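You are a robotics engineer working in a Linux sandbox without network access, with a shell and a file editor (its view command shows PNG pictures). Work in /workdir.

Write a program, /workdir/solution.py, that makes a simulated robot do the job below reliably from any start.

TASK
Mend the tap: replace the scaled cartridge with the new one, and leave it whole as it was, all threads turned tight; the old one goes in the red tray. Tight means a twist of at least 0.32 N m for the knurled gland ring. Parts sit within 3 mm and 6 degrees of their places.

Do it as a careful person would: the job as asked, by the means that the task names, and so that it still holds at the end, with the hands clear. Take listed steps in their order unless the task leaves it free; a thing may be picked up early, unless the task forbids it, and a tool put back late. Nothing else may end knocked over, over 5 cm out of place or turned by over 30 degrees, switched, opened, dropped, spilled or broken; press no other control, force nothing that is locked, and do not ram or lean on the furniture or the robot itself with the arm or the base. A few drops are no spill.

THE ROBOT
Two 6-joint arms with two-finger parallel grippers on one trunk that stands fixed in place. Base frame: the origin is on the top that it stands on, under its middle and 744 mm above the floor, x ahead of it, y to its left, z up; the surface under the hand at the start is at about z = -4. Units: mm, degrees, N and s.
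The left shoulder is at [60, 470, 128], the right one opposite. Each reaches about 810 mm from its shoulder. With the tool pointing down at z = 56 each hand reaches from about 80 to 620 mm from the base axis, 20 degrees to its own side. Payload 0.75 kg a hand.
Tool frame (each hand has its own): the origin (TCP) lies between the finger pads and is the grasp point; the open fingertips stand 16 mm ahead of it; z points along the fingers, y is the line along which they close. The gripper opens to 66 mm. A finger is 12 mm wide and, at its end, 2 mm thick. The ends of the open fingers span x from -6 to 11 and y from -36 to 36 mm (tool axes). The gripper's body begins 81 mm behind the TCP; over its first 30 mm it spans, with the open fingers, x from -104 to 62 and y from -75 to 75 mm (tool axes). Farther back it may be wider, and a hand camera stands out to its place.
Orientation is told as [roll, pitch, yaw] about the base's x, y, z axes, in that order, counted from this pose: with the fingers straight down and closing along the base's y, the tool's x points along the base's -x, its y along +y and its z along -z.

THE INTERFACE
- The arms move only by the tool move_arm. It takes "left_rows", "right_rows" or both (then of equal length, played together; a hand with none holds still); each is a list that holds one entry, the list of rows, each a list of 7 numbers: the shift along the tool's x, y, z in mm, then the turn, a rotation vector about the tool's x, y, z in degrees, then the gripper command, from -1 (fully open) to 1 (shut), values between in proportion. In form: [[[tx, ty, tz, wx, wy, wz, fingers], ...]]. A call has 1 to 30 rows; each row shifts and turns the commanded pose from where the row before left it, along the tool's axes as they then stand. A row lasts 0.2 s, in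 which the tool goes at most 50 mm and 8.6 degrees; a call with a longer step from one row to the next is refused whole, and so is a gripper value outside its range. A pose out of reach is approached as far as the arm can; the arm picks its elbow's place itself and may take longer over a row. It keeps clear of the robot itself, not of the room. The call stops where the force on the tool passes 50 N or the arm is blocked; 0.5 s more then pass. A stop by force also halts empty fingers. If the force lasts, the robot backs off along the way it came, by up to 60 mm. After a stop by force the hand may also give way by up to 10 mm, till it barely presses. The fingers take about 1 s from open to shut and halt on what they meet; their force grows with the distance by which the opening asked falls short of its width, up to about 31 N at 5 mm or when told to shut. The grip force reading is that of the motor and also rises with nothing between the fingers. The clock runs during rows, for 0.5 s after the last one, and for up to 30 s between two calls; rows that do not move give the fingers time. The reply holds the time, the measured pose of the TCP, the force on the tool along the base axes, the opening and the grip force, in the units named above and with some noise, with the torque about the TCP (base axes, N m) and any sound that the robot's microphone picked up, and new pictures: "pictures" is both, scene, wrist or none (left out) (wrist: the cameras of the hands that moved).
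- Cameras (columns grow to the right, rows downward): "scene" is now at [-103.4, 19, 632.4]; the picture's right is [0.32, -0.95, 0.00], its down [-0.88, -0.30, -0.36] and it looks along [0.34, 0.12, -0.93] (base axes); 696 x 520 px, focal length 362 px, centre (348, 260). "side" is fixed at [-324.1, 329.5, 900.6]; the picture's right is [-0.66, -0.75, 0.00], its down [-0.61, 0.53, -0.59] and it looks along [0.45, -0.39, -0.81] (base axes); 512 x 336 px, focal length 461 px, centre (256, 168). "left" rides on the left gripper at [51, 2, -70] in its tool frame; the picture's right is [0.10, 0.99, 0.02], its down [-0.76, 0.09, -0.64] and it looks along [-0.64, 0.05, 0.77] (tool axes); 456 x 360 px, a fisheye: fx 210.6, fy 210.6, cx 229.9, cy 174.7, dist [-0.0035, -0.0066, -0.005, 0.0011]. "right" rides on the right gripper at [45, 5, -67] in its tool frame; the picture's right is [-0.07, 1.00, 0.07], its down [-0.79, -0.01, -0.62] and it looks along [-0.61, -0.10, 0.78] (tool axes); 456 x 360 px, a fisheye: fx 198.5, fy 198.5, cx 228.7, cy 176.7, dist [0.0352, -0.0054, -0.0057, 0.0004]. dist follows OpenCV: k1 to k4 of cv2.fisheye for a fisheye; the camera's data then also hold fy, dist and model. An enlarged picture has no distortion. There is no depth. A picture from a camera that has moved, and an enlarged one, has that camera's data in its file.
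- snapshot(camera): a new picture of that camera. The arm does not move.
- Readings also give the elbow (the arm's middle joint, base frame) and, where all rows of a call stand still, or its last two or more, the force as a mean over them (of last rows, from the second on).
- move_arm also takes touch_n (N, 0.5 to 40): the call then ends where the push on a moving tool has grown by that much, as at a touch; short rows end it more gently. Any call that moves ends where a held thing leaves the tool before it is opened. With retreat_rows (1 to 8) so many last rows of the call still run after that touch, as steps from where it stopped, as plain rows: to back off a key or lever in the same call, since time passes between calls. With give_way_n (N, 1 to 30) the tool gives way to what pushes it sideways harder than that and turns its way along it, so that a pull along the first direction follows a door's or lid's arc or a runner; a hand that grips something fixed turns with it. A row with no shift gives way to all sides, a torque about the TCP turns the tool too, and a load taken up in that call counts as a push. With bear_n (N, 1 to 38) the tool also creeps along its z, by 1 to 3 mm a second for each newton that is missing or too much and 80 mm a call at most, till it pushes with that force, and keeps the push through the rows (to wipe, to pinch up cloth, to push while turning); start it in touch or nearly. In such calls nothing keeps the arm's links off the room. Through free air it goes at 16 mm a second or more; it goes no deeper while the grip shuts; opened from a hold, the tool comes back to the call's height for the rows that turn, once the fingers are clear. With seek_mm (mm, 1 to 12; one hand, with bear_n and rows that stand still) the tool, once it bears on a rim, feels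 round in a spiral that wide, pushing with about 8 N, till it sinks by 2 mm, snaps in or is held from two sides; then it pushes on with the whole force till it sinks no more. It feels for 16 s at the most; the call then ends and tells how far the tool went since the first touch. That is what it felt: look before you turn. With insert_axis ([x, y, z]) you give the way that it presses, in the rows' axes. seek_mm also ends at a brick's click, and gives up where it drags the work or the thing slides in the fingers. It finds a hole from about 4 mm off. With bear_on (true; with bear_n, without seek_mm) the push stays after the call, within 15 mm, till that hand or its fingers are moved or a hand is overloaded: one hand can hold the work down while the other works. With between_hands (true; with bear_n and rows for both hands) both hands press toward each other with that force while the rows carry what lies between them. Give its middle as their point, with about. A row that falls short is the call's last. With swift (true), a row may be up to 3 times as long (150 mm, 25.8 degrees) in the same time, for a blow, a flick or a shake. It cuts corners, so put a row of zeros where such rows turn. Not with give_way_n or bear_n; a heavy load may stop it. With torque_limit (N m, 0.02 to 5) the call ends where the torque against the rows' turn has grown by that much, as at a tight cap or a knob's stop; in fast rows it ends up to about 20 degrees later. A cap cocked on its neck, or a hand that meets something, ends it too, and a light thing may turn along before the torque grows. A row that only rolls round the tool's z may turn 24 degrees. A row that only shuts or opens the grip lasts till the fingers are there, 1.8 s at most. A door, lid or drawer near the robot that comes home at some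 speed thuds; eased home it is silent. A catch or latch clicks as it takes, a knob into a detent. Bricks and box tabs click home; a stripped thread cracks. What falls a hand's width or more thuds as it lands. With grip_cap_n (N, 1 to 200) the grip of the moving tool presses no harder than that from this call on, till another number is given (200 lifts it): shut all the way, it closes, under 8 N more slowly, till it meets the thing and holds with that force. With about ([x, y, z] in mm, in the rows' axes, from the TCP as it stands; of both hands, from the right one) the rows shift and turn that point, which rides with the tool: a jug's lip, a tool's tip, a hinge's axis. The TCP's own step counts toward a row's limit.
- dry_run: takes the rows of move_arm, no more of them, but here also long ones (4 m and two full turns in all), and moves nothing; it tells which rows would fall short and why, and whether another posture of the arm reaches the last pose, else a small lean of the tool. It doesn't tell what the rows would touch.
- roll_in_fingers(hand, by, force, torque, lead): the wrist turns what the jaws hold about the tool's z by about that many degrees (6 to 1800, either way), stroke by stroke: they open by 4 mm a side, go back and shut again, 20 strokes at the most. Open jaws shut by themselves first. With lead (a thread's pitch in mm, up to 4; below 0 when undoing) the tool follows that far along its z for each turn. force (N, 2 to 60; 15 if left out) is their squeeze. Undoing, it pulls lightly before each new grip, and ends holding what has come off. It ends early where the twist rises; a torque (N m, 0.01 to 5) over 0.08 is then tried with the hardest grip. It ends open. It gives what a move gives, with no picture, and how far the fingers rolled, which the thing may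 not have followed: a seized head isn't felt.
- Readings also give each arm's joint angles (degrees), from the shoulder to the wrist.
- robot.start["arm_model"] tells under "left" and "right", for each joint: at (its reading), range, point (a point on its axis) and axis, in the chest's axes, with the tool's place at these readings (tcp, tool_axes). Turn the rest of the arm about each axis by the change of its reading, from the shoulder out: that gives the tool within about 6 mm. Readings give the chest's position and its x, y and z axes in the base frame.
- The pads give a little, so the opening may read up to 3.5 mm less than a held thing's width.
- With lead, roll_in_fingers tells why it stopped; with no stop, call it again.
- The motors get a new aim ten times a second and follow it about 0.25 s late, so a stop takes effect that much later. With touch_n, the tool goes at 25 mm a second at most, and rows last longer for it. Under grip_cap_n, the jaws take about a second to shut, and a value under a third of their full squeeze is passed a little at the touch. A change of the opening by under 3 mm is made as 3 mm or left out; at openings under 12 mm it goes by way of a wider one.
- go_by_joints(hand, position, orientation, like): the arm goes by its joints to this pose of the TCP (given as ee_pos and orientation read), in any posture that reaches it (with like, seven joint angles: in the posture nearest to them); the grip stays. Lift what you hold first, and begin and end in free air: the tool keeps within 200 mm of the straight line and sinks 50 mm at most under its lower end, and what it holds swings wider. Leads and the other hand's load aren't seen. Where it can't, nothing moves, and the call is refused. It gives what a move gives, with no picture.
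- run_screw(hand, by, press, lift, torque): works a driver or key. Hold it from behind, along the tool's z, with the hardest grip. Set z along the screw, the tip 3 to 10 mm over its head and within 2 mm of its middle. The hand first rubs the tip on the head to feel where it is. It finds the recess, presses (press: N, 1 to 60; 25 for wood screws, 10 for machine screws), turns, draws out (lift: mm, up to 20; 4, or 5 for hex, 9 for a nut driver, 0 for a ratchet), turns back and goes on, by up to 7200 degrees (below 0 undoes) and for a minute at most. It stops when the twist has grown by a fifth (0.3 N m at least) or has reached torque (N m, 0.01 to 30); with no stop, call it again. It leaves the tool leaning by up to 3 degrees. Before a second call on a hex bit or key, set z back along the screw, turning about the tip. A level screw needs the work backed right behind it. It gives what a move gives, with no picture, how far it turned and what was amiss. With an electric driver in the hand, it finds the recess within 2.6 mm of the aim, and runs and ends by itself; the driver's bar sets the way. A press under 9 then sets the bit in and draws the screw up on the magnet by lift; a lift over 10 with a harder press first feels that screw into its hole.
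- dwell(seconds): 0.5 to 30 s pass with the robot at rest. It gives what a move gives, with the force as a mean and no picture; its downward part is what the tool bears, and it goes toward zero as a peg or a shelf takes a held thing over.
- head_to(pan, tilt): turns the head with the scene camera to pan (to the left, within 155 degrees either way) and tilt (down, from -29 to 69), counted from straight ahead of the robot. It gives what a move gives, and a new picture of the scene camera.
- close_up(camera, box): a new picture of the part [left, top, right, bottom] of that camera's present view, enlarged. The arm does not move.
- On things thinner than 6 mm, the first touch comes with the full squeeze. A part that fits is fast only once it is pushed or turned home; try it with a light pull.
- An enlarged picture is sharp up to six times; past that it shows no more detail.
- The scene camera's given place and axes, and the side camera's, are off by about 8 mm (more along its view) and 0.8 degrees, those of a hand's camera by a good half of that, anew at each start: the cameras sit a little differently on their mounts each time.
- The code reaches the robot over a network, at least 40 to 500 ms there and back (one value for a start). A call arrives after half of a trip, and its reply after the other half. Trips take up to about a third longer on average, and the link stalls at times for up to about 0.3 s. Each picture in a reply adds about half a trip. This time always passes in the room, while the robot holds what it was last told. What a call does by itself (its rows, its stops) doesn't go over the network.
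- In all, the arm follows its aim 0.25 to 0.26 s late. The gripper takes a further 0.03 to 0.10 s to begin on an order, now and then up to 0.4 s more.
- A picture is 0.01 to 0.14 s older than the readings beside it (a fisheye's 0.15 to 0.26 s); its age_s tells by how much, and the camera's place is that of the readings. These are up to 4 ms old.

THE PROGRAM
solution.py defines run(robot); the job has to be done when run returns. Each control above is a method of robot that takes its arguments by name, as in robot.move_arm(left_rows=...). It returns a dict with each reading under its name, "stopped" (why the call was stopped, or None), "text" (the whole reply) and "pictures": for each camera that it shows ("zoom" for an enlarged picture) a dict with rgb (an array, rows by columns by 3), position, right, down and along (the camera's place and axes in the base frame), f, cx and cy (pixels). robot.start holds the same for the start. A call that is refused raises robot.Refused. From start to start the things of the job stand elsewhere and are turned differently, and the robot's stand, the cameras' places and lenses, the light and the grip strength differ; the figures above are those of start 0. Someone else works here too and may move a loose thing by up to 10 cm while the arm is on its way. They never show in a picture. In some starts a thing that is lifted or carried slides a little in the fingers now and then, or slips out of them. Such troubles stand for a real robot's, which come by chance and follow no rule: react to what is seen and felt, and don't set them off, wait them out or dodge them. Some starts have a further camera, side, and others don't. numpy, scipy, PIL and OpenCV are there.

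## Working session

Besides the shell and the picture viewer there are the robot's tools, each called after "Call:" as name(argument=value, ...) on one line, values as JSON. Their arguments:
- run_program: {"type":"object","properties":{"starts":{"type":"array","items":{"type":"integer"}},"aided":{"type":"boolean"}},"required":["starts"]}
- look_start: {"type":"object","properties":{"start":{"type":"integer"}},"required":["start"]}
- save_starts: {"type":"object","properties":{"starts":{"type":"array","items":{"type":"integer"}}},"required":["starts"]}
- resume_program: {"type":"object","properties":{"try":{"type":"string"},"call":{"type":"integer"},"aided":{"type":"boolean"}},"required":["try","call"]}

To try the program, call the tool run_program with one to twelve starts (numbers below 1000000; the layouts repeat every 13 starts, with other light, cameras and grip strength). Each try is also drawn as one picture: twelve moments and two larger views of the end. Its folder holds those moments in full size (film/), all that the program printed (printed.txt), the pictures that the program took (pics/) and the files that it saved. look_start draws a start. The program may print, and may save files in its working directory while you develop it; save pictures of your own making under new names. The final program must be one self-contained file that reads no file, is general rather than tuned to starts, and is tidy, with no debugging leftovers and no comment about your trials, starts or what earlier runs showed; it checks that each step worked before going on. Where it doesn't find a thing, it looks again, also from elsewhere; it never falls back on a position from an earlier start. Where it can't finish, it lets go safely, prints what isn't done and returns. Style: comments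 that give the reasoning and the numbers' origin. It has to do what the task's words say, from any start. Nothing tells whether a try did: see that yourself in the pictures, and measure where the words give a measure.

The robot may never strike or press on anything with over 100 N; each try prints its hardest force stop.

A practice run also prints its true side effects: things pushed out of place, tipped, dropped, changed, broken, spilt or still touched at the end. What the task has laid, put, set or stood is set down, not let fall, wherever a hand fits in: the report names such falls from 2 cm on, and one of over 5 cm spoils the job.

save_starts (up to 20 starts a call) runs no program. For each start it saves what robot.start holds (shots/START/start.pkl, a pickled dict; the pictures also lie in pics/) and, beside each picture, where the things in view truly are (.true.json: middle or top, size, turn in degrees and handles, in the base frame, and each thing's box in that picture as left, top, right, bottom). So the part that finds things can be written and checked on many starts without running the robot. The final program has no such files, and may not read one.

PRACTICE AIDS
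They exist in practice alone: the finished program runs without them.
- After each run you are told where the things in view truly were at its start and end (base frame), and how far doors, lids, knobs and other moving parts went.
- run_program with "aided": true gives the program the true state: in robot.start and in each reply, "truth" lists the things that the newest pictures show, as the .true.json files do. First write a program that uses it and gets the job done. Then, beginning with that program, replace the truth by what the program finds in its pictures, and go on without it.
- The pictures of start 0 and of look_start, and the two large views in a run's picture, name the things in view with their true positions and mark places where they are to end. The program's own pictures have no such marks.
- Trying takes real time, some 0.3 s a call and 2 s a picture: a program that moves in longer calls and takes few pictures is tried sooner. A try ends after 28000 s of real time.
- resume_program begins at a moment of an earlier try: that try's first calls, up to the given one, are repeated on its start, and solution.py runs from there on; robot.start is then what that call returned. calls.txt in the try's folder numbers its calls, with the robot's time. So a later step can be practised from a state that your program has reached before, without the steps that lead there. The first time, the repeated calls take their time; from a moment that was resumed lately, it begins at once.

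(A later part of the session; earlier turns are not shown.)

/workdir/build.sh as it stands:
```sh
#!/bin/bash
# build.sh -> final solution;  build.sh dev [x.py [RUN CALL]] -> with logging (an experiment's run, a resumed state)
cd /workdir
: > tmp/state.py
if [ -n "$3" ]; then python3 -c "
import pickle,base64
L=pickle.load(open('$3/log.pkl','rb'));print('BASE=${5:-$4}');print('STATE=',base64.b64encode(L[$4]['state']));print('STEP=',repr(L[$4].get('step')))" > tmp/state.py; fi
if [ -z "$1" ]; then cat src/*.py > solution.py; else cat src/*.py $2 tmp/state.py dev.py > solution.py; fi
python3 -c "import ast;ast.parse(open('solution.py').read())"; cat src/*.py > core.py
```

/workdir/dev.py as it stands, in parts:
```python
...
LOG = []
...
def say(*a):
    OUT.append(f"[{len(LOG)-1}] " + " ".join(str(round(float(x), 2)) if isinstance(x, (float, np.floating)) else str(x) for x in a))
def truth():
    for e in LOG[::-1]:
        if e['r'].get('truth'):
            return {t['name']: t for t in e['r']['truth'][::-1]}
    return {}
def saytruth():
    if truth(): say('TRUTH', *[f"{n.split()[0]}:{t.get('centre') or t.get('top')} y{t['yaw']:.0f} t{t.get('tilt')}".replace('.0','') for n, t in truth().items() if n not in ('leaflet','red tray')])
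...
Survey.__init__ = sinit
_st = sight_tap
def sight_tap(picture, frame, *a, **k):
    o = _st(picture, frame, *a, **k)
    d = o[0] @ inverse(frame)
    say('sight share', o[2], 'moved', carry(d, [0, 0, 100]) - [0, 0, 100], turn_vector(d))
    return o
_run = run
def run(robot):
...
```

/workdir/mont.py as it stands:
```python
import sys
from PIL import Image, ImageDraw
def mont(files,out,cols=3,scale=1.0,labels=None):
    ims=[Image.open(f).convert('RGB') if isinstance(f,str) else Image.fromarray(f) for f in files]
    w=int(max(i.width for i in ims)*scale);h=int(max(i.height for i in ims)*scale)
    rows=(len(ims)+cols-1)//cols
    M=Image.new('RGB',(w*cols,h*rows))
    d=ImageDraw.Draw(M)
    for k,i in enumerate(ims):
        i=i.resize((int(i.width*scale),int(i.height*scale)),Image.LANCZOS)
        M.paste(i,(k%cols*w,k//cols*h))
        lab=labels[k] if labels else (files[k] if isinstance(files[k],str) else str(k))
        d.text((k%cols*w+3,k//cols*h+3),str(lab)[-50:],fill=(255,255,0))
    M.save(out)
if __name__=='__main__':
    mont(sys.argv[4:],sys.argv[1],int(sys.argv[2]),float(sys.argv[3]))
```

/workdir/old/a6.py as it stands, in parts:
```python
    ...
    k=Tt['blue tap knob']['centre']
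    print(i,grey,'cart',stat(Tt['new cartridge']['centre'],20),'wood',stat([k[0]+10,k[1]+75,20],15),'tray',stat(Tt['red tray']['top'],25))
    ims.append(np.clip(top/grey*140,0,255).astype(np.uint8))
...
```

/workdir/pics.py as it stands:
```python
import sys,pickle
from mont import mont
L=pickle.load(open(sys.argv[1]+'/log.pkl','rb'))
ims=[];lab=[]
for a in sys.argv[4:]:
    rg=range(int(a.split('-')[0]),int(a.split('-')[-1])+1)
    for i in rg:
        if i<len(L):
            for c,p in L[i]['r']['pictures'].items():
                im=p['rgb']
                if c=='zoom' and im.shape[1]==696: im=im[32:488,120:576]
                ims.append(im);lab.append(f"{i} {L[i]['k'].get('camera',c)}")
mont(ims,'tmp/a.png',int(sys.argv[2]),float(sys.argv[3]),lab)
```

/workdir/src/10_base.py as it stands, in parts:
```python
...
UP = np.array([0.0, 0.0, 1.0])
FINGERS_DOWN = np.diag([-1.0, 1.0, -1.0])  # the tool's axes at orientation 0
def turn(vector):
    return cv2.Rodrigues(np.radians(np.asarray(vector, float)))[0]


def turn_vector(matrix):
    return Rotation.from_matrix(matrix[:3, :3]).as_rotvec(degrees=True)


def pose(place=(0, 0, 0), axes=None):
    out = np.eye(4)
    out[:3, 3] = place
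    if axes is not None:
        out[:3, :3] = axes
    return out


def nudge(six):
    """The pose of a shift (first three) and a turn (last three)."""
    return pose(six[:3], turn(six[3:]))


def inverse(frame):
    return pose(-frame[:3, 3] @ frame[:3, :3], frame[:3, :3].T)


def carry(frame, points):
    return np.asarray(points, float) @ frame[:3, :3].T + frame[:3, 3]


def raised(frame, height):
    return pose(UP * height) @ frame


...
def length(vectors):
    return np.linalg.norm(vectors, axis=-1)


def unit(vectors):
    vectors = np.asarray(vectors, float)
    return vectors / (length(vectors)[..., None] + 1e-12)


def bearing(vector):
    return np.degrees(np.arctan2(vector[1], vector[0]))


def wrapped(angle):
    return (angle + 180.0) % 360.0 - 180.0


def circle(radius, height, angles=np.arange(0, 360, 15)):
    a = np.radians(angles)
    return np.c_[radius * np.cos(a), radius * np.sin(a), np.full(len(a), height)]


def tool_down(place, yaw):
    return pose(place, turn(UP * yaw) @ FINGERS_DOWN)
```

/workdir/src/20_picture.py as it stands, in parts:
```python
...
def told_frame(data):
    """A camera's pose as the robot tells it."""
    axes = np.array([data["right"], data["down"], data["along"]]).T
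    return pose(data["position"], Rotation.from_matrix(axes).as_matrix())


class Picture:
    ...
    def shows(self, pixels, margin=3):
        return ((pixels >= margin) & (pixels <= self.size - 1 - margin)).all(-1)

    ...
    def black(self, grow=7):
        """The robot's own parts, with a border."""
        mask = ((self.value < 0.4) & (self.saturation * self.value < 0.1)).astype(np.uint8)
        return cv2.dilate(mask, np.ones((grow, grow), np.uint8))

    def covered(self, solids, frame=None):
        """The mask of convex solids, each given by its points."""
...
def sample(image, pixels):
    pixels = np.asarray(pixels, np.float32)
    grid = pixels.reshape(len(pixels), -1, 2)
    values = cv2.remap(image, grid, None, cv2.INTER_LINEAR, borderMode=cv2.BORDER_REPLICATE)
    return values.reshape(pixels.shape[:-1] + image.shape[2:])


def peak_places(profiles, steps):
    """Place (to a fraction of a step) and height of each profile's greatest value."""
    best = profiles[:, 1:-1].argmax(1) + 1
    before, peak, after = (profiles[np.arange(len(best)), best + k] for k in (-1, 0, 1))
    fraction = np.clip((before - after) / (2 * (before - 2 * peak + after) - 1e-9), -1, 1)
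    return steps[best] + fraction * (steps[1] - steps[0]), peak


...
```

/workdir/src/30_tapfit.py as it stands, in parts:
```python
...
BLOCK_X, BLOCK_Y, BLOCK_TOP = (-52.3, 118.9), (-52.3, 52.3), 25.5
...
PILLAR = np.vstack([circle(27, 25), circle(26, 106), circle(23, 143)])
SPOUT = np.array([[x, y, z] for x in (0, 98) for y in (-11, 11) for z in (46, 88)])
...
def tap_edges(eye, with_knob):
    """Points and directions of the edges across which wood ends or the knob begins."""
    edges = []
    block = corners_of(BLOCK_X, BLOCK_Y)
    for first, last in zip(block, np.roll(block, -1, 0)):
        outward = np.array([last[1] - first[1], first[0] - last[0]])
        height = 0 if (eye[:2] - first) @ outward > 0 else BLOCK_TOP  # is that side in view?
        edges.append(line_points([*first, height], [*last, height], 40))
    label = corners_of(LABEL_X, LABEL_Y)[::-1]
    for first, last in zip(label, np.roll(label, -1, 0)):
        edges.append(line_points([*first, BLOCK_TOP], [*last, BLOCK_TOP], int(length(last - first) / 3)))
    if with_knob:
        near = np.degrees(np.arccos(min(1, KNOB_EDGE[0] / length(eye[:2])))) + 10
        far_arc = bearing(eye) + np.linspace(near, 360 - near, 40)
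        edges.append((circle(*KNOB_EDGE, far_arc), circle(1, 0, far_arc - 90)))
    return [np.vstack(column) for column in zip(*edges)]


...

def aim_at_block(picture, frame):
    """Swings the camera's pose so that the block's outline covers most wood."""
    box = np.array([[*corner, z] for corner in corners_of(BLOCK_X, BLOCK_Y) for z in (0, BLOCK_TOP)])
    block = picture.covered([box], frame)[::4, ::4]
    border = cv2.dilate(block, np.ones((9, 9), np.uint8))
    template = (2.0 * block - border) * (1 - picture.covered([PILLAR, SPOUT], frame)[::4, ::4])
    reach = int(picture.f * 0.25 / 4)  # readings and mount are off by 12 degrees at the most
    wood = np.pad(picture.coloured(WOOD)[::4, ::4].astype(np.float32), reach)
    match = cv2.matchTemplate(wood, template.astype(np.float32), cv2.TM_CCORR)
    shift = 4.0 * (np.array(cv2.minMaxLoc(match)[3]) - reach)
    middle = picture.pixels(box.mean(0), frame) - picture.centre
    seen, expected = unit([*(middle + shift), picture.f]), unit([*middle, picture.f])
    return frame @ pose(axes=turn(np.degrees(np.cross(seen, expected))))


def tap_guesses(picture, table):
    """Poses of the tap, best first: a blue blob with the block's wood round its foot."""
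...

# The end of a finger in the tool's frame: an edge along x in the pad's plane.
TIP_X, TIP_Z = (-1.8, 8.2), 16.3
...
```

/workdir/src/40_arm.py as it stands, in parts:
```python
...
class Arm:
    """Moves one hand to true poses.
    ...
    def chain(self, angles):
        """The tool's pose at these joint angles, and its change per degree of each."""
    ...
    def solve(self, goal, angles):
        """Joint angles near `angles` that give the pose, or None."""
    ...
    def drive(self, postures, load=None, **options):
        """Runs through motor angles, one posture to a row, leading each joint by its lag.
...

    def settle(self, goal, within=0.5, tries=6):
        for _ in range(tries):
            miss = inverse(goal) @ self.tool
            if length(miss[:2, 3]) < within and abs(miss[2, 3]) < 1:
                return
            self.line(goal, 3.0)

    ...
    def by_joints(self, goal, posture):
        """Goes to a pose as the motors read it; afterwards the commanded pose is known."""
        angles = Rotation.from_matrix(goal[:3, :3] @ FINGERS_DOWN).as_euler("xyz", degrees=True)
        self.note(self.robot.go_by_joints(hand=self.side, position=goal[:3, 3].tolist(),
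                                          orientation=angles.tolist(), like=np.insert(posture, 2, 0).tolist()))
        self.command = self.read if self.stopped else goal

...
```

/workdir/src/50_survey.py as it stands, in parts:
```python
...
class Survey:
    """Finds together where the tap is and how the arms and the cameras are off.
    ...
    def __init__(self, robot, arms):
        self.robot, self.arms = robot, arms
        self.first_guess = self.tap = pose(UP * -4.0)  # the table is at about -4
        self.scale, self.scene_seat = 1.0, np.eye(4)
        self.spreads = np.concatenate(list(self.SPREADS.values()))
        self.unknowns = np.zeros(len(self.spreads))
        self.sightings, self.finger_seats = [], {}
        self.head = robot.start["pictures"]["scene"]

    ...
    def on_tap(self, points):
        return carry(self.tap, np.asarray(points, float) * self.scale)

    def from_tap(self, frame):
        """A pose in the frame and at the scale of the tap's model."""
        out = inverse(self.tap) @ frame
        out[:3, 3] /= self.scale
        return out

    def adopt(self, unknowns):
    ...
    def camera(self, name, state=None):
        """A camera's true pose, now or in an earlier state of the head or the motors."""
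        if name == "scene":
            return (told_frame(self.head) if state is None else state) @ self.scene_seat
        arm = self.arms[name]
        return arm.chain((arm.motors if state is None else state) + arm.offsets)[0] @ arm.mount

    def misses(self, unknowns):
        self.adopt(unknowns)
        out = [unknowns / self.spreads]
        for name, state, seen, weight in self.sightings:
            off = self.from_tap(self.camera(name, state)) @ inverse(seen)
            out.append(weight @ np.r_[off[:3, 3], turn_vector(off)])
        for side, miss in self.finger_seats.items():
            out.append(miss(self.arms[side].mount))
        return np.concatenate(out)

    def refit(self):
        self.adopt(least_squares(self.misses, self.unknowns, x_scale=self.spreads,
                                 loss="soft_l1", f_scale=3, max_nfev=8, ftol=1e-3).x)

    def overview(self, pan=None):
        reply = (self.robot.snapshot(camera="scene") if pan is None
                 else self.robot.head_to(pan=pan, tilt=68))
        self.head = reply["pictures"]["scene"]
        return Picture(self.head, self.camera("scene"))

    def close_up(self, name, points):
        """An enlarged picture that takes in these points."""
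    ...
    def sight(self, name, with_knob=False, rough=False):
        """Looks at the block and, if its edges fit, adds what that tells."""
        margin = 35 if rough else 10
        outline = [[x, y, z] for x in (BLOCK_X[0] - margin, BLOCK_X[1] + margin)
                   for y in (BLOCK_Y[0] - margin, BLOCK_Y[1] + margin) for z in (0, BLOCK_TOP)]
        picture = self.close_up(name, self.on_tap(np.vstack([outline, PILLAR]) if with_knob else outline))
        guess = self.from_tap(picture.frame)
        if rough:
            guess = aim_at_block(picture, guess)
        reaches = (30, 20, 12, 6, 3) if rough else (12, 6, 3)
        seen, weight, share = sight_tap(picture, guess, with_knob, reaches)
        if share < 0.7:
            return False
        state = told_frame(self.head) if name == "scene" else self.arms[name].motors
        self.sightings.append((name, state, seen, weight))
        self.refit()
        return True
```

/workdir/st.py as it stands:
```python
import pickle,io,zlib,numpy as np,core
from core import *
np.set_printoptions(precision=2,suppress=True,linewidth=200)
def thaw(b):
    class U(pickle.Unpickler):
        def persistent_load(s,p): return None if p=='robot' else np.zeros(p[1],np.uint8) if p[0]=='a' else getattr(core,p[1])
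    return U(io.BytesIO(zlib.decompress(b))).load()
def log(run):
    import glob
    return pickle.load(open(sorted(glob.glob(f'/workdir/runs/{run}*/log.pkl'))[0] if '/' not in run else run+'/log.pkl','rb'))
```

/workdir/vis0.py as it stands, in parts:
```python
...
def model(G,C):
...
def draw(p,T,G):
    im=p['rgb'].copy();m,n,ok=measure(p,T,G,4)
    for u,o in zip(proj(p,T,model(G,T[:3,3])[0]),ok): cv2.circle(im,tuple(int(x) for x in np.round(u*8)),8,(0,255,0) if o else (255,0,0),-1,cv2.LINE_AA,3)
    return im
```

View /workdir/tmp/a.png

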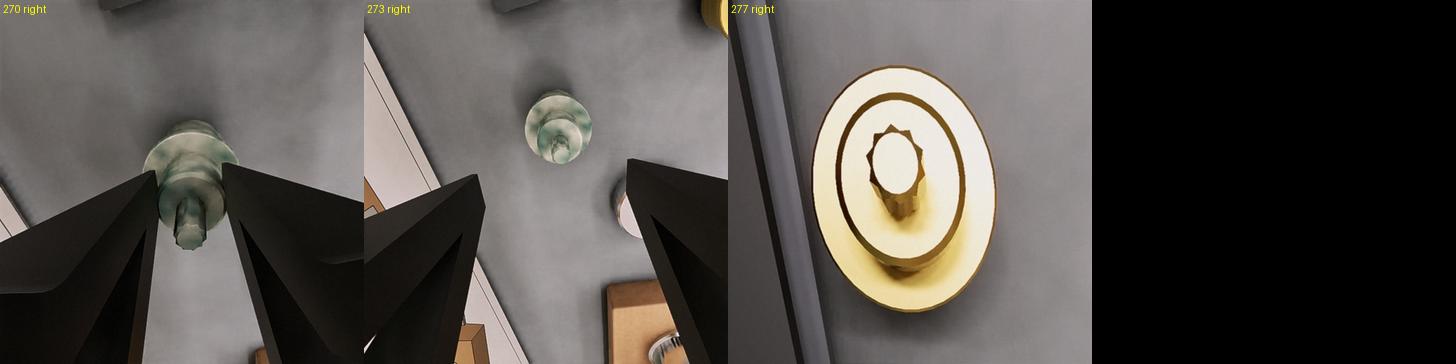

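```bash
cd /workdir && python3 - <<'E'
s=open('src/10_base.py').read()
s=s[:s.index('def tool_down')]+'''def tool_down(place, yaw, lean=0.0):
    """The tool pointing down, or leaning about the line along which it closes."""
    return pose(place, turn(UP * yaw) @ FINGERS_DOWN @ turn([0, lean, 0]))


def grid(*steps):
    return np.stack(np.meshgrid(*steps, indexing="ij"), -1).reshape(-1, len(steps)).astype(float)


'''
open('src/10_base.py','w').write(s)
s=open('src/20_picture.py').read()
s=s[:s.index('def peak_places')]+'''# A model's edges are given as points and directions, such that the inside is
# on the left as the picture shows it. `frame` is the camera's pose in the
# model's axes. An image is either a plane that is greater inside, or in colour.

def line_points(first, last, count):
    """Points along an edge, short of its corners, and its direction at each."""
    first, last = np.array(first, float), np.array(last, float)
    shares = np.linspace(0.05, 0.95, count)[:, None]
    return first + shares * (last - first), np.tile(unit(last - first), (count, 1))


def joined(edges):
    return [np.vstack(column) for column in zip(*edges)]


def edge_normals(picture, points, tangents, frame):
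    pixels = picture.pixels(points, frame)
    along = unit(picture.pixels(points + 0.1 * tangents, frame) - pixels)
    return pixels, np.c_[-along[:, 1], along[:, 0]]


def nearby_edges(image, pixels, normals, reach):
    """The outermost clear edge within `reach` pixels along each normal, and its steepness."""
    steps = np.arange(reach + 1, -reach - 1.01, -0.5)
    values = sample(image, pixels[:, None] + normals[:, None] * steps[:, None])
    slopes = 2 * ndimage.gaussian_filter1d(values, 1.5, axis=1, order=1)
    slopes = length(slopes) if image.ndim == 3 else slopes
    clear = slopes[:, 1:-1] >= (0.4 if image.ndim == 3 else 1) * slopes[:, 1:-1].max(1, keepdims=True)
    best = (clear & (slopes[:, 1:-1] >= slopes[:, 2:])).argmax(1) + 1
    before, peak, after = (slopes[np.arange(len(best)), best + k] for k in (-1, 0, 1))
    fraction = np.clip((before - after) / (2 * (before - 2 * peak + after) - 1e-9), -1, 1)
    return pixels + normals * (steps[best] - 0.5 * fraction)[:, None], peak


def shift_onto(picture, image, edges, frame, shifts, gap):
    """Shifts the model by that one of `shifts` which gives most contrast across its edges."""
    points, tangents = edges
    _, normals = edge_normals(picture, points, tangents, frame)
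    pixels = picture.pixels(points + shifts[:, None], frame)
    smooth = cv2.GaussianBlur(image, (0, 0), gap / 2)
    contrast = sample(smooth, pixels - gap * normals) - sample(smooth, pixels + gap * normals)
    contrast = length(contrast) if image.ndim == 3 else contrast
    scores = (np.tanh(2 * contrast) * picture.shows(pixels)).mean(1)
    return pose(-shifts[scores.argmax()]) @ frame


def fit_edges(picture, image, edges_from, frame, spreads, reaches):
    """Refines `frame`, which may be off by about `spreads` (shift and turn of the model).

    Gives the pose, its information matrix and the share of the edge points in
    view that lie close to the model.
    """
    total = np.zeros(6)
    for reach in reaches:
        points, tangents = edges_from(frame)
        if len(points) < 20:
            return frame, None, 0.0
        pixels, normals = edge_normals(picture, points, tangents, frame)
        found, steepness = nearby_edges(image, pixels, normals, reach)
        use = picture.shows(pixels) & (steepness > 0.025)
        if use.sum() < 20:
            return frame, None, 0.0

        def misses(six):
            off = picture.pixels(points[use], nudge(six) @ frame) - found[use]
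            return np.r_[(off * normals[use]).sum(1), (total + six) / spreads]

        # Gauss-Newton steps in which stray edges count ever less.
        six, count = np.zeros(6), use.sum()
        rates = np.array([misses(1e-3 * axis) - misses(six) for axis in np.eye(6)]).T / 1e-3
        for width in reach * np.array([1, 0.5, 0.3, 0.2, 0.2, 0.2]):
            miss = misses(six)
            weights = np.r_[1 / (1 + (miss[:count] / width) ** 2), np.ones(6)]
            information = rates.T * weights @ rates
            six = six - np.linalg.solve(information, rates.T @ (weights * miss))
        close = abs(misses(six)[:count]) < reach / 3
        frame, total = nudge(six) @ frame, total + six
    return frame, information, close.sum() / picture.shows(pixels).sum()


'''
open('src/20_picture.py','w').write(s)
s=open('src/30_tapfit.py').read()
s=s.replace("    return [np.vstack(column) for column in zip(*edges)]","    return joined(edges)")
a=s.index('def sight_tap');b=s.index('def aim_at_block')
s=s[:a]+'''def sight_tap(picture, frame, with_knob, reaches, hidden):
    """Fits the camera's pose to those of the tap's edges that nothing hides."""
    def edges_from(frame):
        points, tangents = tap_edges(frame[:3, 3], with_knob)
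        pixels = picture.pixels(points, frame)
        behind_tap = (sample(picture.covered([PILLAR, SPOUT], frame), pixels) > 0) & (points[:, 2] <= BLOCK_TOP)
        free = ~behind_tap & (sample(hidden, pixels) == 0)
        return points[free], tangents[free]

    warmth = picture.rgb[..., 0] - picture.rgb[..., 2]
    return fit_edges(picture, warmth, edges_from, frame, np.full(6, 20), reaches)


'''+s[b:]
s=s[:s.index('# The end of a finger')]+'''# A finger's outline from the hand's camera, in the tool's frame with y counted
# from the pad: its back, its end and its inner edge. Measured at several openings.
FINGER_EDGES = np.array([[(11.5, 8.8, 0), (8.1, 1.8, 16.5)], [(8.1, 0, 16.5), (-1.8, 0, 16.5)],
                         [(-1.8, 0, 16.5), (-8.2, 1.8, 0)]])
TIP = 16.5


def sight_fingers(picture, mount, width):
    """Fits the camera's pose on the hand to the black fingertips."""
    left = [line_points(*(edge + [0, width / 2, 0]), 15) for edge in FINGER_EDGES]
    edges = joined(left + [(points * [1, -1, 1], tangents * [-1, 1, -1]) for points, tangents in left])
    darkness = -np.minimum(picture.value, 0.9)
    shifts = grid(*[np.arange(-18, 19, 1.5)] * 2, np.arange(-21, 22, 3)) @ mount[:3, :3].T
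    mount = shift_onto(picture, darkness, edges, mount, shifts, 6)
    return fit_edges(picture, darkness, lambda _: edges, mount, [9, 9, 9, 0.3, 0.3, 0.3], (10, 6, 4))


'''
open('src/30_tapfit.py','w').write(s)

s=open('src/40_arm.py').read()
s=s.replace('''    def settle(self''','''    def posture_for(self, goal):
        """Motor angles for a true pose, with the elbow up and clear of the joints' ends; or None."""
        heading = bearing(carry(goal, [0, 0, -200]) - self.shoulder)  # of the wrist
        roll = wrapped(heading + 90 - bearing(goal[:3, 1]))
        angles = self.solve(goal, np.array([heading, 10, 100, 0, 70, roll]))
        if angles is None:
            return None
        motors = wrapped(angles - self.offsets)
        inside = (motors > self.ranges[:, 0] + 5).all() and (motors < self.ranges[:, 1] - 5).all()
        return motors if inside and motors[2] > 25 else None  # a straight elbow cannot be steered

    def swing(self, posture, **options):
        """Turns all joints evenly to a posture, in rows of up to 30 mm and 7 degrees."""
        tools = [self.chain(angles)[0] for angles in np.linspace(self.motors, posture, 9)]
        steps = [inverse(first) @ last for first, last in zip(tools, tools[1:])]
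        count = int(8 * max(max(length(s[:3, 3]) / 30, length(turn_vector(s)) / 7) for s in steps)) + 1
        shares = np.r_[0.3, np.arange(1, count), count - 0.3, count] / count  # eased at both ends
        self.drive([self.motors + share * (posture - self.motors) for share in shares], **options)

    def can_run(self, postures):
        """Asks the robot whether it would keep clear of itself on the way through these postures."""
        rows, last, motors = [], self.command, self.motors
        for posture in postures:
            for angles in np.linspace(motors, posture, int(abs(posture - motors).max() / 40) + 2)[1:]:
                tool = self.chain(angles)[0]
                step = inverse(last) @ tool
                rows.append([*step[:3, 3].tolist(), *turn_vector(step).tolist(), self.grip])
                last = tool
            motors = posture
        self.said = self.robot.dry_run(**{f"{self.side}_rows": [rows]})["text"]
        return "fall short" not in self.said

    def settle(self''')
open('src/40_arm.py','w').write(s)

s=open('src/50_survey.py').read()
s=s.replace("self.sightings, self.finger_seats = [], {}","self.sightings = []")
s=s.replace('''            off = self.from_tap(self.camera(name, state)) @ inverse(seen)
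''','''            expected = self.arms[name].mount if state is None else self.from_tap(self.camera(name, state))
            off = expected @ inverse(seen)
''')
s=s.replace('''        for side, miss in self.finger_seats.items():
            out.append(miss(self.arms[side].mount))
''','')
a=s.index('    def refit');b=s.index('    def overview')
s=s[:a]+'''    def add(self, name, state, fit, doubt):
        """Takes in a fit of edges, if it is good; `doubt` is what the model leaves over."""
        seen, information, share = fit
        if share < 0.7:
            return False
        spread = np.linalg.inv(information) + np.diag(np.repeat(doubt, 3)) ** 2
        self.sightings.append((name, state, seen, np.linalg.cholesky(np.linalg.inv(spread)).T))
        self.adopt(least_squares(self.misses, self.unknowns, x_scale=self.spreads,
                                 loss="soft_l1", f_scale=3, max_nfev=20, ftol=1e-4).x)
        return True

'''+s[b:]
a=s.index("        seen, weight, share = sight_tap")
s=s[:a]+'''        state = told_frame(self.head) if name == "scene" else self.arms[name].motors
        return self.add(name, state, sight_tap(picture, guess, with_knob, reaches, picture.black()), [0.25, 0.1])

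    def sight_fingers(self, arm):
        picture = self.close_up(arm.side, carry(arm.tool, grid([-20, 25], [-42, 42], [0, 30])))
        return self.add(arm.side, None, sight_fingers(picture, arm.mount, arm.width), [0.2, 2])


'''
open('src/50_survey.py','w').write(s)
s=open('dev.py').read()
a=s.index('_st = sight_tap');b=s.index('_run = run')
s=s[:a]+'''_fe = fit_edges
def fit_edges(picture, image, edges_from, frame, *a, **k):
    o = _fe(picture, image, edges_from, frame, *a, **k)
    d = o[0] @ inverse(frame); who = traceback.extract_stack()[-2].name
    at = [0, 0, 100] if who == 'sight_tap' else [0, 0, 0]
    say('   fit', who, 'share', o[2], 'moved', carry(d, at) - at, turn_vector(d))
    LOG[picture.index].setdefault('draw', []).append((picture.pixels(edges_from(o[0])[0], o[0]), o[2]))
    return o
'''+s[b:]
open('dev.py','w').write(s)
s=open('pics.py').read()
s=s.replace("im=p['rgb']\n","""im=p['rgb'].copy()
                D=L[i].get('draw',[])
                for px,sh in sorted(D,key=lambda d:d[1])[-1:] if len(D)>2 else D:
                    for x,y in px:
                        if abs(x)+abs(y)<5000: cv2.circle(im,(int(x*8),int(y*8)),8,(0,255,0) if sh>.6 else (255,0,0),-1,cv2.LINE_AA,3)
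""").replace("import sys,pickle","import sys,pickle,cv2")
open('pics.py','w').write(s)
E
cat > x3.py <<'E'


def run(robot):
    arms={s:Arm(robot,s) for s in('left','right')};sv=Survey(robot,arms)
    for a in arms.values():
        a.by_joints(tool_down([260,np.sign(a.shoulder[1])*470,370],0),a.motors);a.rest=a.motors
    pic=sv.overview(0)
    for g in tap_guesses(pic,-4):
        sv.first_guess=sv.tap=g
        if sv.sight('scene',True,True): break
    say('tap',sv.tap[:3,3],sv.scale);saytruth();T=truth()
    near,far=sorted(arms.values(),key=lambda a:length(a.shoulder-sv.tap[:3,3]))
    for a in(far,near):
        h=a.side;hd=bearing(sv.tap[:3,3]-a.shoulder);out=circle(1,0,[hd])[0]
        lean=0 if a is near else 25
        def view(back,z,dy,l):
            G=tool_down(sv.on_tap([0,0,z])-out*back,hd,l)@pose(axes=turn([0,0,dy]))
            q=a.posture_for(G);say('VIEW',back,z,dy,l,q)
            if q is not None and a.can_run([q]): a.swing(q);sv.sight(h,True,True)
            else: say('NO',getattr(a,'said',''))
        mid=a.rest.copy();mid[0]=hd;a.swing(mid)
        view(0,240,0,lean);sv.sight_fingers(a)
        for v in((0,200,-70,lean),(0,200,70,lean),(0,185,140,lean),(50,170,0,lean),(0,180,0,lean)):view(*v)
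        say('survey', sv.tap[:3, 3], sv.scale*100,sv.unknowns[11:])
        if a is far:a.swing(mid);a.swing(a.rest)
    a=near;h=a.side
    def test(p,lean,up):
        s=''
        for yaw in range(0,360,30):
            G=tool_down(p,yaw+bearing(p-a.shoulder),lean);q=[a.posture_for(raised(G,up)),a.posture_for(G)]
            if any(x is None for x in q): s+='-';continue
            ok=a.can_run(q);s+='o' if ok else 'X'
            if not ok:say('  dry',yaw,a.said[:260].replace('\n',' '))
        return s
    say('DRY tap',test(sv.on_tap([0,0,107]),0,60))
    if 'new cartridge' not in T: return
    c=np.array([*T['new cartridge']['centre'][:2],sv.table])
    say('DRY cart',length((c-a.shoulder)[:2]),test(c+UP*50,0,70))
    for dy,back,z in((0,-0,170),(90,50,95),(150,0,95),(-150,60,95),(-90,0,95)):
        yaw=dy+bearing(c-a.shoulder)
        q=a.posture_for(tool_down(c+UP*z-circle(back,0,[yaw])[0],yaw))
        if q is not None and a.can_run([q]):
            a.swing(q);sv.close_up(h,carry(pose(c),np.vstack([circle(25,0),circle(15,70)])))
    sv.close_up('scene',carry(pose(c),np.vstack([circle(25,0),circle(15,70)])))
E
./build.sh dev x3.py
```

```text
(no output)
```

Call:
run_program(starts=[1], aided=true)

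```text
start 1: the program ran to its end; ended at 49 s after 60 calls; force stops 2, the hardest at 50 N; side effects: none; picture: runs/015_start1/film.png
truly, at the start (base frame, mm): new cartridge middle [67.0, -342.0, 23.0], turned -125.0 degrees; knurled gland ring middle [107.0, -121.0, 89.0], turned -99.0 degrees; blue tap knob middle [107.0, -121.0, 121.0], turned -99.0 degrees; red tray top [142.0, 188.0, -4.0], turned -80.0 degrees; leaflet middle [336.0, -167.0, 132.0], turned -92.0 degrees
truly, at the end (base frame, mm): new cartridge middle [67.0, -342.0, 23.0], turned -125.0 degrees; knurled gland ring middle [107.0, -121.0, 89.0], turned -99.0 degrees; blue tap knob middle [107.0, -121.0, 121.0], turned -99.0 degrees; red tray top [142.0, 188.0, -4.0], turned -80.0 degrees; leaflet middle [336.0, -167.0, 132.0], turned -92.0 degrees
```

```bash
cd /workdir && cut -c1-230 runs/015_start1/out.txt | grep -v "   [lr] t"
```

```text
[4]    fit sight_tap share 1.0 moved [-0.17 -1.17 -6.51] [-0.64  0.15 -0.21]
[4] tap [ 117.02 -119.84   -3.21] 1.01
[4] TRUTH blue:[107, -121, 121] y-99 t0 knurled:[107, -121, 89] y-99 t0 new:[67, -342, 23] y-125 t0
[5] VIEW 0 240 0 25 None
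[5] NO 
[6]    fit sight_fingers share 0.96 moved [-0.07 -0.5  -1.59] [-0.34  0.17  0.41]
[6] VIEW 0 200 -70 25 None
[6] NO 
[6] VIEW 0 200 70 25 None
[6] NO 
[6] VIEW 0 185 140 25 None
[6] NO 
[6] VIEW 50 170 0 25 None
[6] NO 
[6] VIEW 0 180 0 25 None
[6] NO 
[6] survey [ 117.02 -119.84   -3.21] 100.85 [ 3.88 -3.44 -1.21  0.04  0.03  0.02  0.    0.    0.    0.    0.    0.    0.    0.    0.    0.    0.    0.    0.    0.    0.    0.    0.    0.  ]
[9] VIEW 0 240 0 0 [80.77 -0.88 89.    0.01 91.92 -0.05]
[12]    fit sight_tap share 1.0 moved [-0.76 -0.95  0.6 ] [1.79 4.44 1.12]
[13]    fit sight_fingers share 0.68 moved [ 0.64  0.12 -2.01] [ 0.34 -0.12 -0.62]
[13] VIEW 0 200 -70 0 [ 81.36  -2.23  99.     1.31  84.17 -69.47]
[16]    fit sight_tap share 1.0 moved [-0.66  0.36 -0.88] [-1.18 -0.59 -0.4 ]
[16] VIEW 0 200 70 0 [81.24 -1.47 98.37  1.61 84.08 70.45]
[19]    fit sight_tap share 1.0 moved [ 0.14  0.43 -0.02] [-0.05 -0.72  0.21]
[19] VIEW 0 185 140 0 [ 81.1   -1.02 100.22   1.71  81.74 140.12]
[22]    fit sight_tap share 1.0 moved [-0.39  0.22  0.1 ] [-0.01  0.05  0.06]
[22] VIEW 50 170 0 0 [ 81.18  -9.64 112.86   1.67  77.79   0.18]
[25]    fit sight_tap share 0.96 moved [-0.76  0.19 -0.05] [ 0.02 -0.29 -0.04]
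[25] VIEW 0 180 0 0 [ 81.1   -0.77 101.     1.66  80.82   0.2 ]
[28]    fit sight_tap share 1.0 moved [ 0.52  0.27 -0.27] [ 0.1  -0.02 -0.04]
[28] survey [ 113.19 -123.59   -3.86] 99.75 [ 3.88 -3.44 -1.21  0.04  0.03  0.02 -0.    0.    0.   -0.    0.    0.   -1.58  6.9   5.42  0.01  0.23  0.2   0.19 -0.07 -0.12 -1.64 -0.82  0.31]
[39] DRY tap oooooo-ooooo
[40]   dry 0 right hand would fall short: row 3 (row 3: the arm would meet the robot's body; short by 16.0 mm and 0.0 degrees; no clear posture reaches the last pose from here; it does with the tool turned by [-11.0, -10.0, 1.0] d
[41]   dry 30 right hand would fall short: row 3 (row 3: the arm would meet the robot's body; short by 62.0 mm and 0.0 degrees; no clear posture reaches the last pose from here)
[42]   dry 60 right hand would fall short: row 3 (row 3: the arm would meet the robot's body; short by 62.0 mm and 0.0 degrees; no clear posture reaches the last pose from here)
[43]   dry 90 right hand would fall short: row 4 (row 4: the arm would meet the robot's body; short by 61.0 mm and 0.0 degrees; no clear posture reaches the last pose from here)
[44]   dry 120 right hand would fall short: row 5 (row 5: the arm would meet the robot's body; short by 60.0 mm and 0.0 degrees; no clear posture reaches the last pose from here)
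[45]   dry 150 right hand would fall short: row 5 (row 5: the arm would meet the robot's body; short by 45.0 mm and 0.0 degrees; no clear posture reaches the last pose from here)
[46]   dry 210 right hand would fall short: row 5 (row 5: the arm would meet the robot's body; short by 59.0 mm and 0.0 degrees; no clear posture reaches the last pose from here)
[47]   dry 240 right hand would fall short: row 4 (row 4: the arm would meet the robot's body; short by 59.0 mm and 0.0 degrees; no clear posture reaches the last pose from here)
[48]   dry 270 right hand would fall short: row 4 (row 4: the arm would meet the robot's body; short by 61.0 mm and 0.0 degrees; no clear posture reaches the last pose from here)
[49]   dry 300 right hand would fall short: row 3 (row 3: the arm would meet the robot's body; short by 63.0 mm and 0.0 degrees; no clear posture reaches the last pose from here)
[50]   dry 330 right hand would fall short: row 3 (row 3: the arm would meet the robot's body; short by 61.0 mm and 0.0 degrees; no clear posture reaches the last pose from here)
[50] DRY cart 128.09 XXXXXX-XXXXX
[60] survey [ 113.19 -123.59   -3.86] 99.75 [3.29 3.68 9.98 0.45 0.39 0.32] [ 3.88 -3.44 -1.21  0.04  0.03  0.02] [-0.  0.  0. -0.  0.  0.] [-1.58  6.9   5.42  0.01  0.23  0.2 ] [ 0.19 -0.07 -0.12 -1.64 -0.82  0.31]
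[60] cpu 1.9
```

```bash
cd /workdir && cut -c1-400 runs/015_start1/out.txt | grep "   [lr] t" | tail -14;  python3 pics.py runs/015_start1 4 0.8 3 6 13 50-60
```

```text
[1]     l t 1.0 [265.2 470.4 361.7] [0.1 1.7 0.2] F [ 0.1  1.1 -8.3] Tz 0.01 w 66.0 0.0
[2]     r t 2.5 [ 265.7 -469.   367.1] [-0.3  0.7  0.2] F [10.   1.7  9.5] Tz -0.09 w 66.0 0.1
[5]     l t 6.4 [232.7 575.6 365. ] [-2.4  0.7 26.5] F [-0.3  0.5  3.9] Tz -0.07 w 66.0 0.0 stopped in row 9 (left hand): the force on the tool passed its limit at 50 N (the readings are from after the stop); the commanded pose is now the measured one
[7]     l t 8.2 [231.3 574.4 367.2] [-4.3 -0.4 25.9] F [-1.   0.3  0.9] Tz -0.11 w 66.0 0.0 stopped in row 4 (left hand): the force on the tool passed its limit at 50 N (the readings are from after the stop); the commanded pose is now the measured one
[8]     l t 10.2 [264.1 471.2 362.9] [0.2 1.3 0.5] F [-0.3  2.1  6. ] Tz -0.09 w 66.0 0.0
[9]     r t 13.8 [  97.3 -271.   367. ] [-0.2  0.5 80.3] F [ 0.2 -3.8 -3.6] Tz -0.03 w 66.0 0.1
[11]     r t 16.4 [ 119.7 -118.7  236.1] [ 0.3  0.6 81. ] F [1.1 2.5 7.9] Tz 0.01 w 66.0 0.1
[15]     r t 20.3 [ 113.2 -127.   192.4] [  0.7   0.3 151.1] F [ 1.8 15.2  5.1] Tz -0.02 w 66.0 0.0
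[18]     r t 26.0 [ 116.5 -124.4  193.7] [ 0.3  0.1 10.7] F [-0.2 -1.8 -1. ] Tz 0.05 w 66.0 0.0
[21]     r t 29.6 [ 113.2 -124.6  177.6] [ -0.4  -0.5 -59.3] F [ 0.5 -2.   3.4] Tz 0.03 w 66.0 0.1
[24]     r t 35.4 [ 104.6 -173.6  164. ] [ 0.1  0.1 81.2] F [-0.2 11.5  2. ] Tz -0.01 w 66.0 0.1
[27]     r t 37.4 [ 114.5 -125.9  173.7] [-0.   0.4 80.4] F [ -3.2 -13.3  -6.9] Tz -0.01 w 66.0 0.0
[52]     r t 42.7 [  71.1 -342.9  168.6] [-0.1 -0.7 86.9] F [ 3.  10.1  5. ] Tz -0.02 w 66.0 0.0
[57]     r t 48.6 [  40.  -289.9   91.5] [  0.    0.2 -63.1] F [1.5 0.7 8.6] Tz 0.07 w 66.0 0.1
```

View /workdir/tmp/a.png

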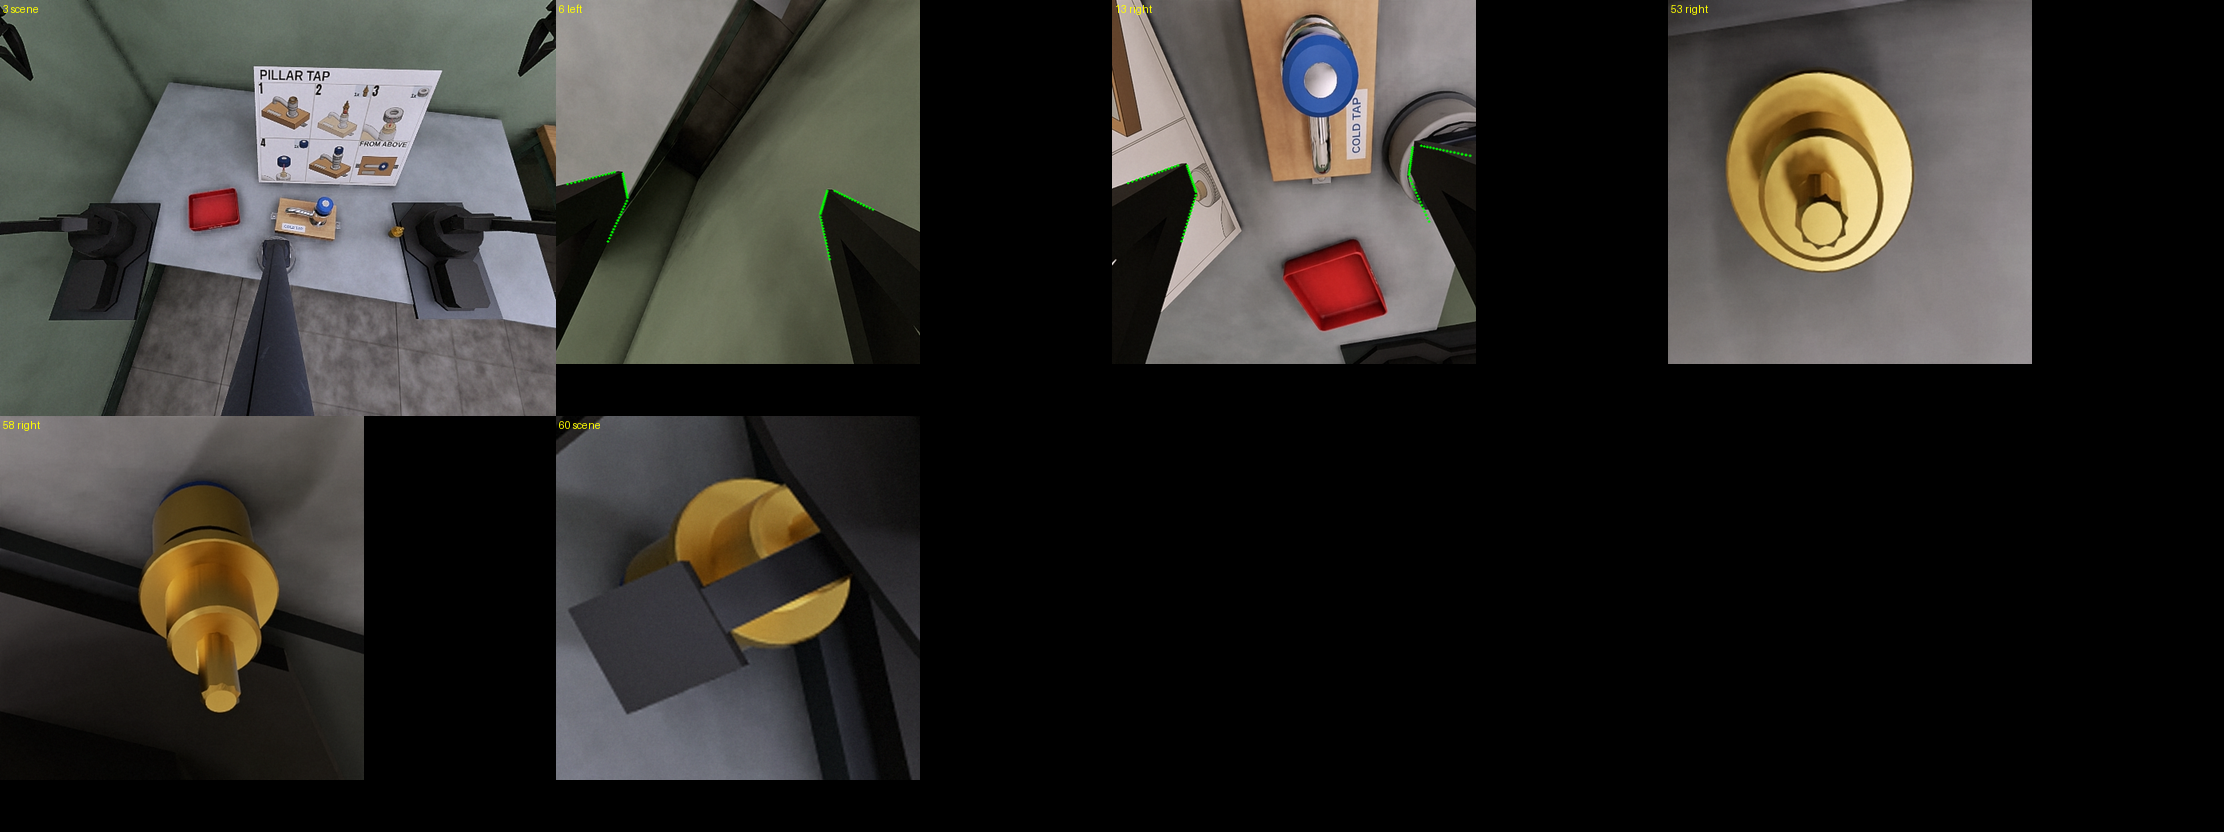

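View /workdir/runs/015_start1/film.png

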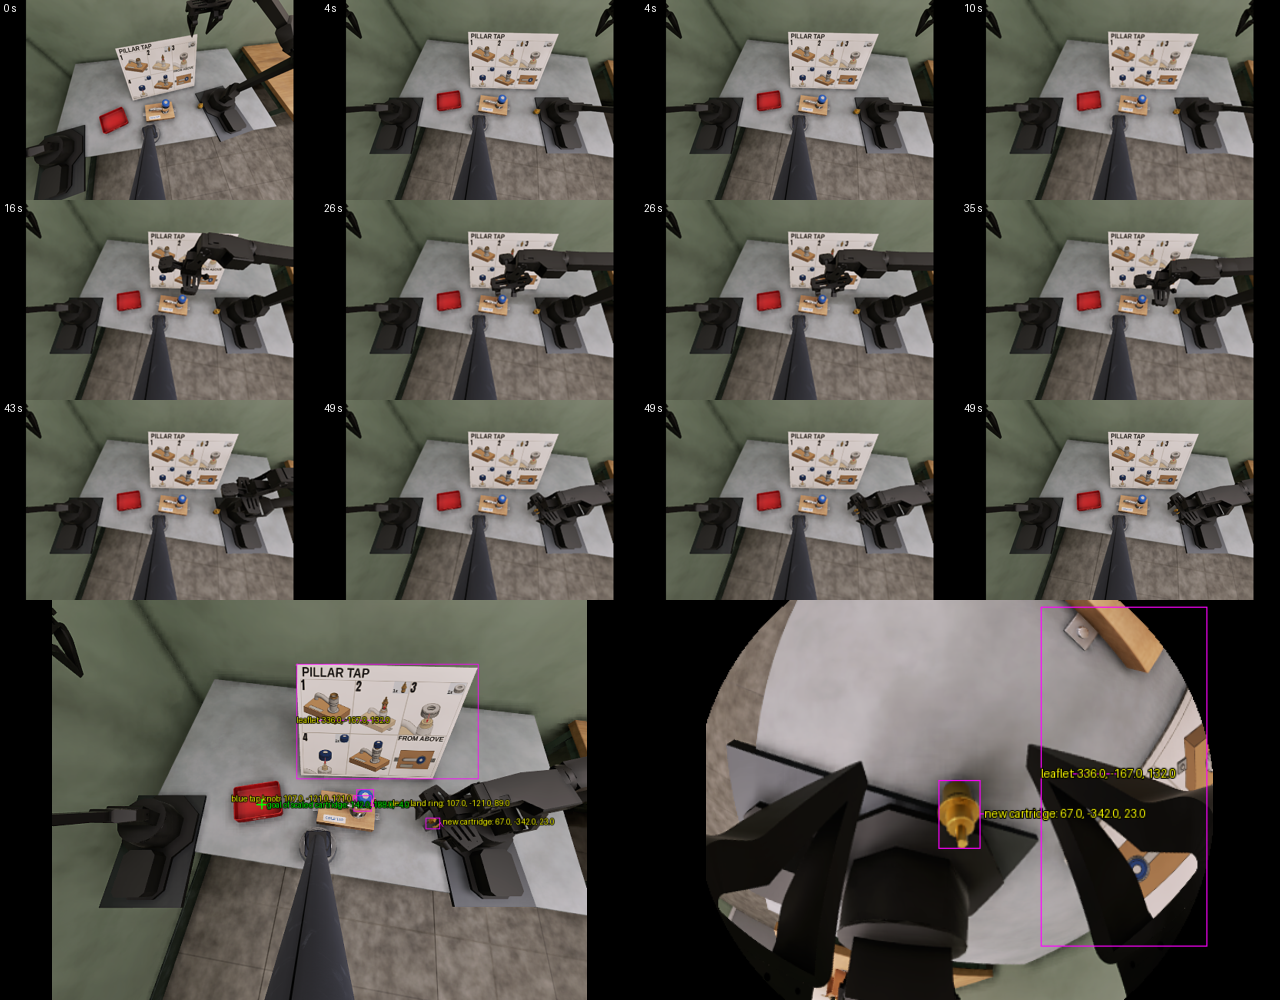

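```bash
cd /workdir && python3 - <<'E'
from st import *
L=log('015')
m=L[0]['r']['arm_model']
for h in m: print(h,m[h]['at'],m[h]['range'],np.array(m[h]['axis']),sep='\n')
for s in range(13):
    r=pickle.load(open(f'shots/{s}/start.pkl','rb'));print(s,r['left_ee_pos'],r['left_joint angles'],r['right_ee_pos'],r['right_joint angles'])
print(L[40]['r']['text']);print(L[39]['r']['text'])
E
```

```text
left
[0.14, -19.29, 0.01, 90.95, -0.16, 108.86, 0.14]
[[-175.0, 175.0], [-104.0, 70.0], [0.0, 0.0], [2.0, 178.0], [-175.0, 175.0], [-105.0, 126.0], [-175.0, 175.0]]
[[ 0.    0.   -1.  ]
 [ 0.    1.    0.  ]
 [ 0.    0.    0.  ]
 [ 0.    1.    0.  ]
 [-0.95  0.   -0.31]
 [ 0.    1.    0.  ]
 [ 0.01 -0.    1.  ]]
right
[35.7, -12.35, 0.0, 77.16, -0.18, 115.68, 35.61]
[[-175.0, 175.0], [-104.0, 70.0], [0.0, 0.0], [2.0, 178.0], [-175.0, 175.0], [-105.0, 126.0], [-175.0, 175.0]]
[[ 0.    0.    1.  ]
 [-0.58  0.81  0.  ]
 [ 0.    0.    0.  ]
 [-0.58  0.81  0.  ]
 [ 0.73  0.53  0.43]
 [-0.58  0.81 -0.  ]
 [-0.01 -0.01 -1.  ]]
0 [287.0, 45.7, 280.8] [61.8, 34.2, 0.0, 28.5, 0.0, 118.3, 61.7] [285.7, -209.7, 281.5] [49.1, -1.5, 0.0, 81.6, 0.0, 100.7, 48.9]
1 [300.3, 469.9, 325.3] [0.1, -19.3, 0.0, 90.9, -0.2, 108.9, 0.1] [274.5, -316.7, 361.7] [35.7, -12.4, 0.0, 77.2, -0.2, 115.7, 35.6]
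2 [299.8, 470.1, 325.9] [0.1, -19.3, 0.0, 90.9, -0.1, 108.8, 0.1] [274.3, -316.5, 333.9] [35.6, -14.5, 0.0, 84.9, -0.1, 110.0, 35.6]
3 [285.0, 56.2, 281.8] [61.5, 29.4, 0.0, 36.7, 0.0, 114.6, 61.4] [291.8, -201.4, 321.0] [49.2, 2.6, 0.0, 68.8, 0.0, 109.4, 49.1]
4 [396.6, 469.0, 295.4] [0.2, -2.6, 0.0, 80.2, -0.1, 103.1, 0.1] [320.3, -347.0, 299.9] [25.2, -11.7, 0.0, 89.0, 0.1, 103.3, 25.1]
5 [327.9, 134.5, 274.5] [51.3, 16.3, 0.0, 59.2, 0.0, 105.2, 51.3] [318.7, -153.8, 273.8] [50.6, 11.4, 0.0, 66.4, 0.1, 102.9, 50.5]
6 [300.4, 470.1, 325.9] [-0.1, -19.3, 0.0, 90.9, 0.1, 108.9, -0.2] [281.0, -310.9, 360.7] [35.9, -10.8, 0.0, 75.8, -0.2, 115.4, 35.8]
7 [299.8, 470.4, 325.4] [-0.2, -19.4, 0.0, 91.1, 0.1, 108.8, -0.2] [274.2, -316.9, 351.8] [35.6, -13.2, 0.0, 80.1, -0.1, 113.7, 35.5]
8 [396.7, 471.0, 298.2] [-0.2, -2.5, 0.0, 79.5, 0.1, 103.6, -0.2] [325.4, -370.7, 301.0] [20.6, -12.7, 0.0, 89.8, -0.2, 103.3, 20.6]
9 [365.7, 421.0, 275.2] [9.1, -8.6, 0.0, 90.6, 0.0, 98.5, 9.0] [300.0, -470.0, 325.7] [0.0, -19.3, 0.0, 90.9, 0.0, 108.8, -0.3]
10 [396.7, 470.5, 299.4] [-0.1, -2.3, 0.0, 79.0, 0.1, 104.0, -0.3] [355.3, -423.1, 303.9] [9.0, -9.4, 0.0, 85.9, 0.0, 104.2, 8.9]
11 [397.1, 470.5, 303.3] [-0.2, -2.2, 0.0, 78.1, 0.1, 104.6, -0.2] [333.0, -423.7, 308.3] [9.7, -13.5, 0.0, 89.1, -0.1, 104.9, 9.5]
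12 [396.5, 469.6, 302.9] [0.2, -2.2, 0.0, 78.2, -0.1, 104.7, 0.2] [331.1, -384.7, 307.5] [17.5, -12.2, 0.0, 88.0, -0.1, 104.7, 17.5]
right hand would fall short: row 3 (row 3: the arm would meet the robot's body; short by 16.0 mm and 0.0 degrees; no clear posture reaches the last pose from here; it does with the tool turned by [-11.0, -10.0, 1.0] degrees about the base axes)
every row is in reach
```

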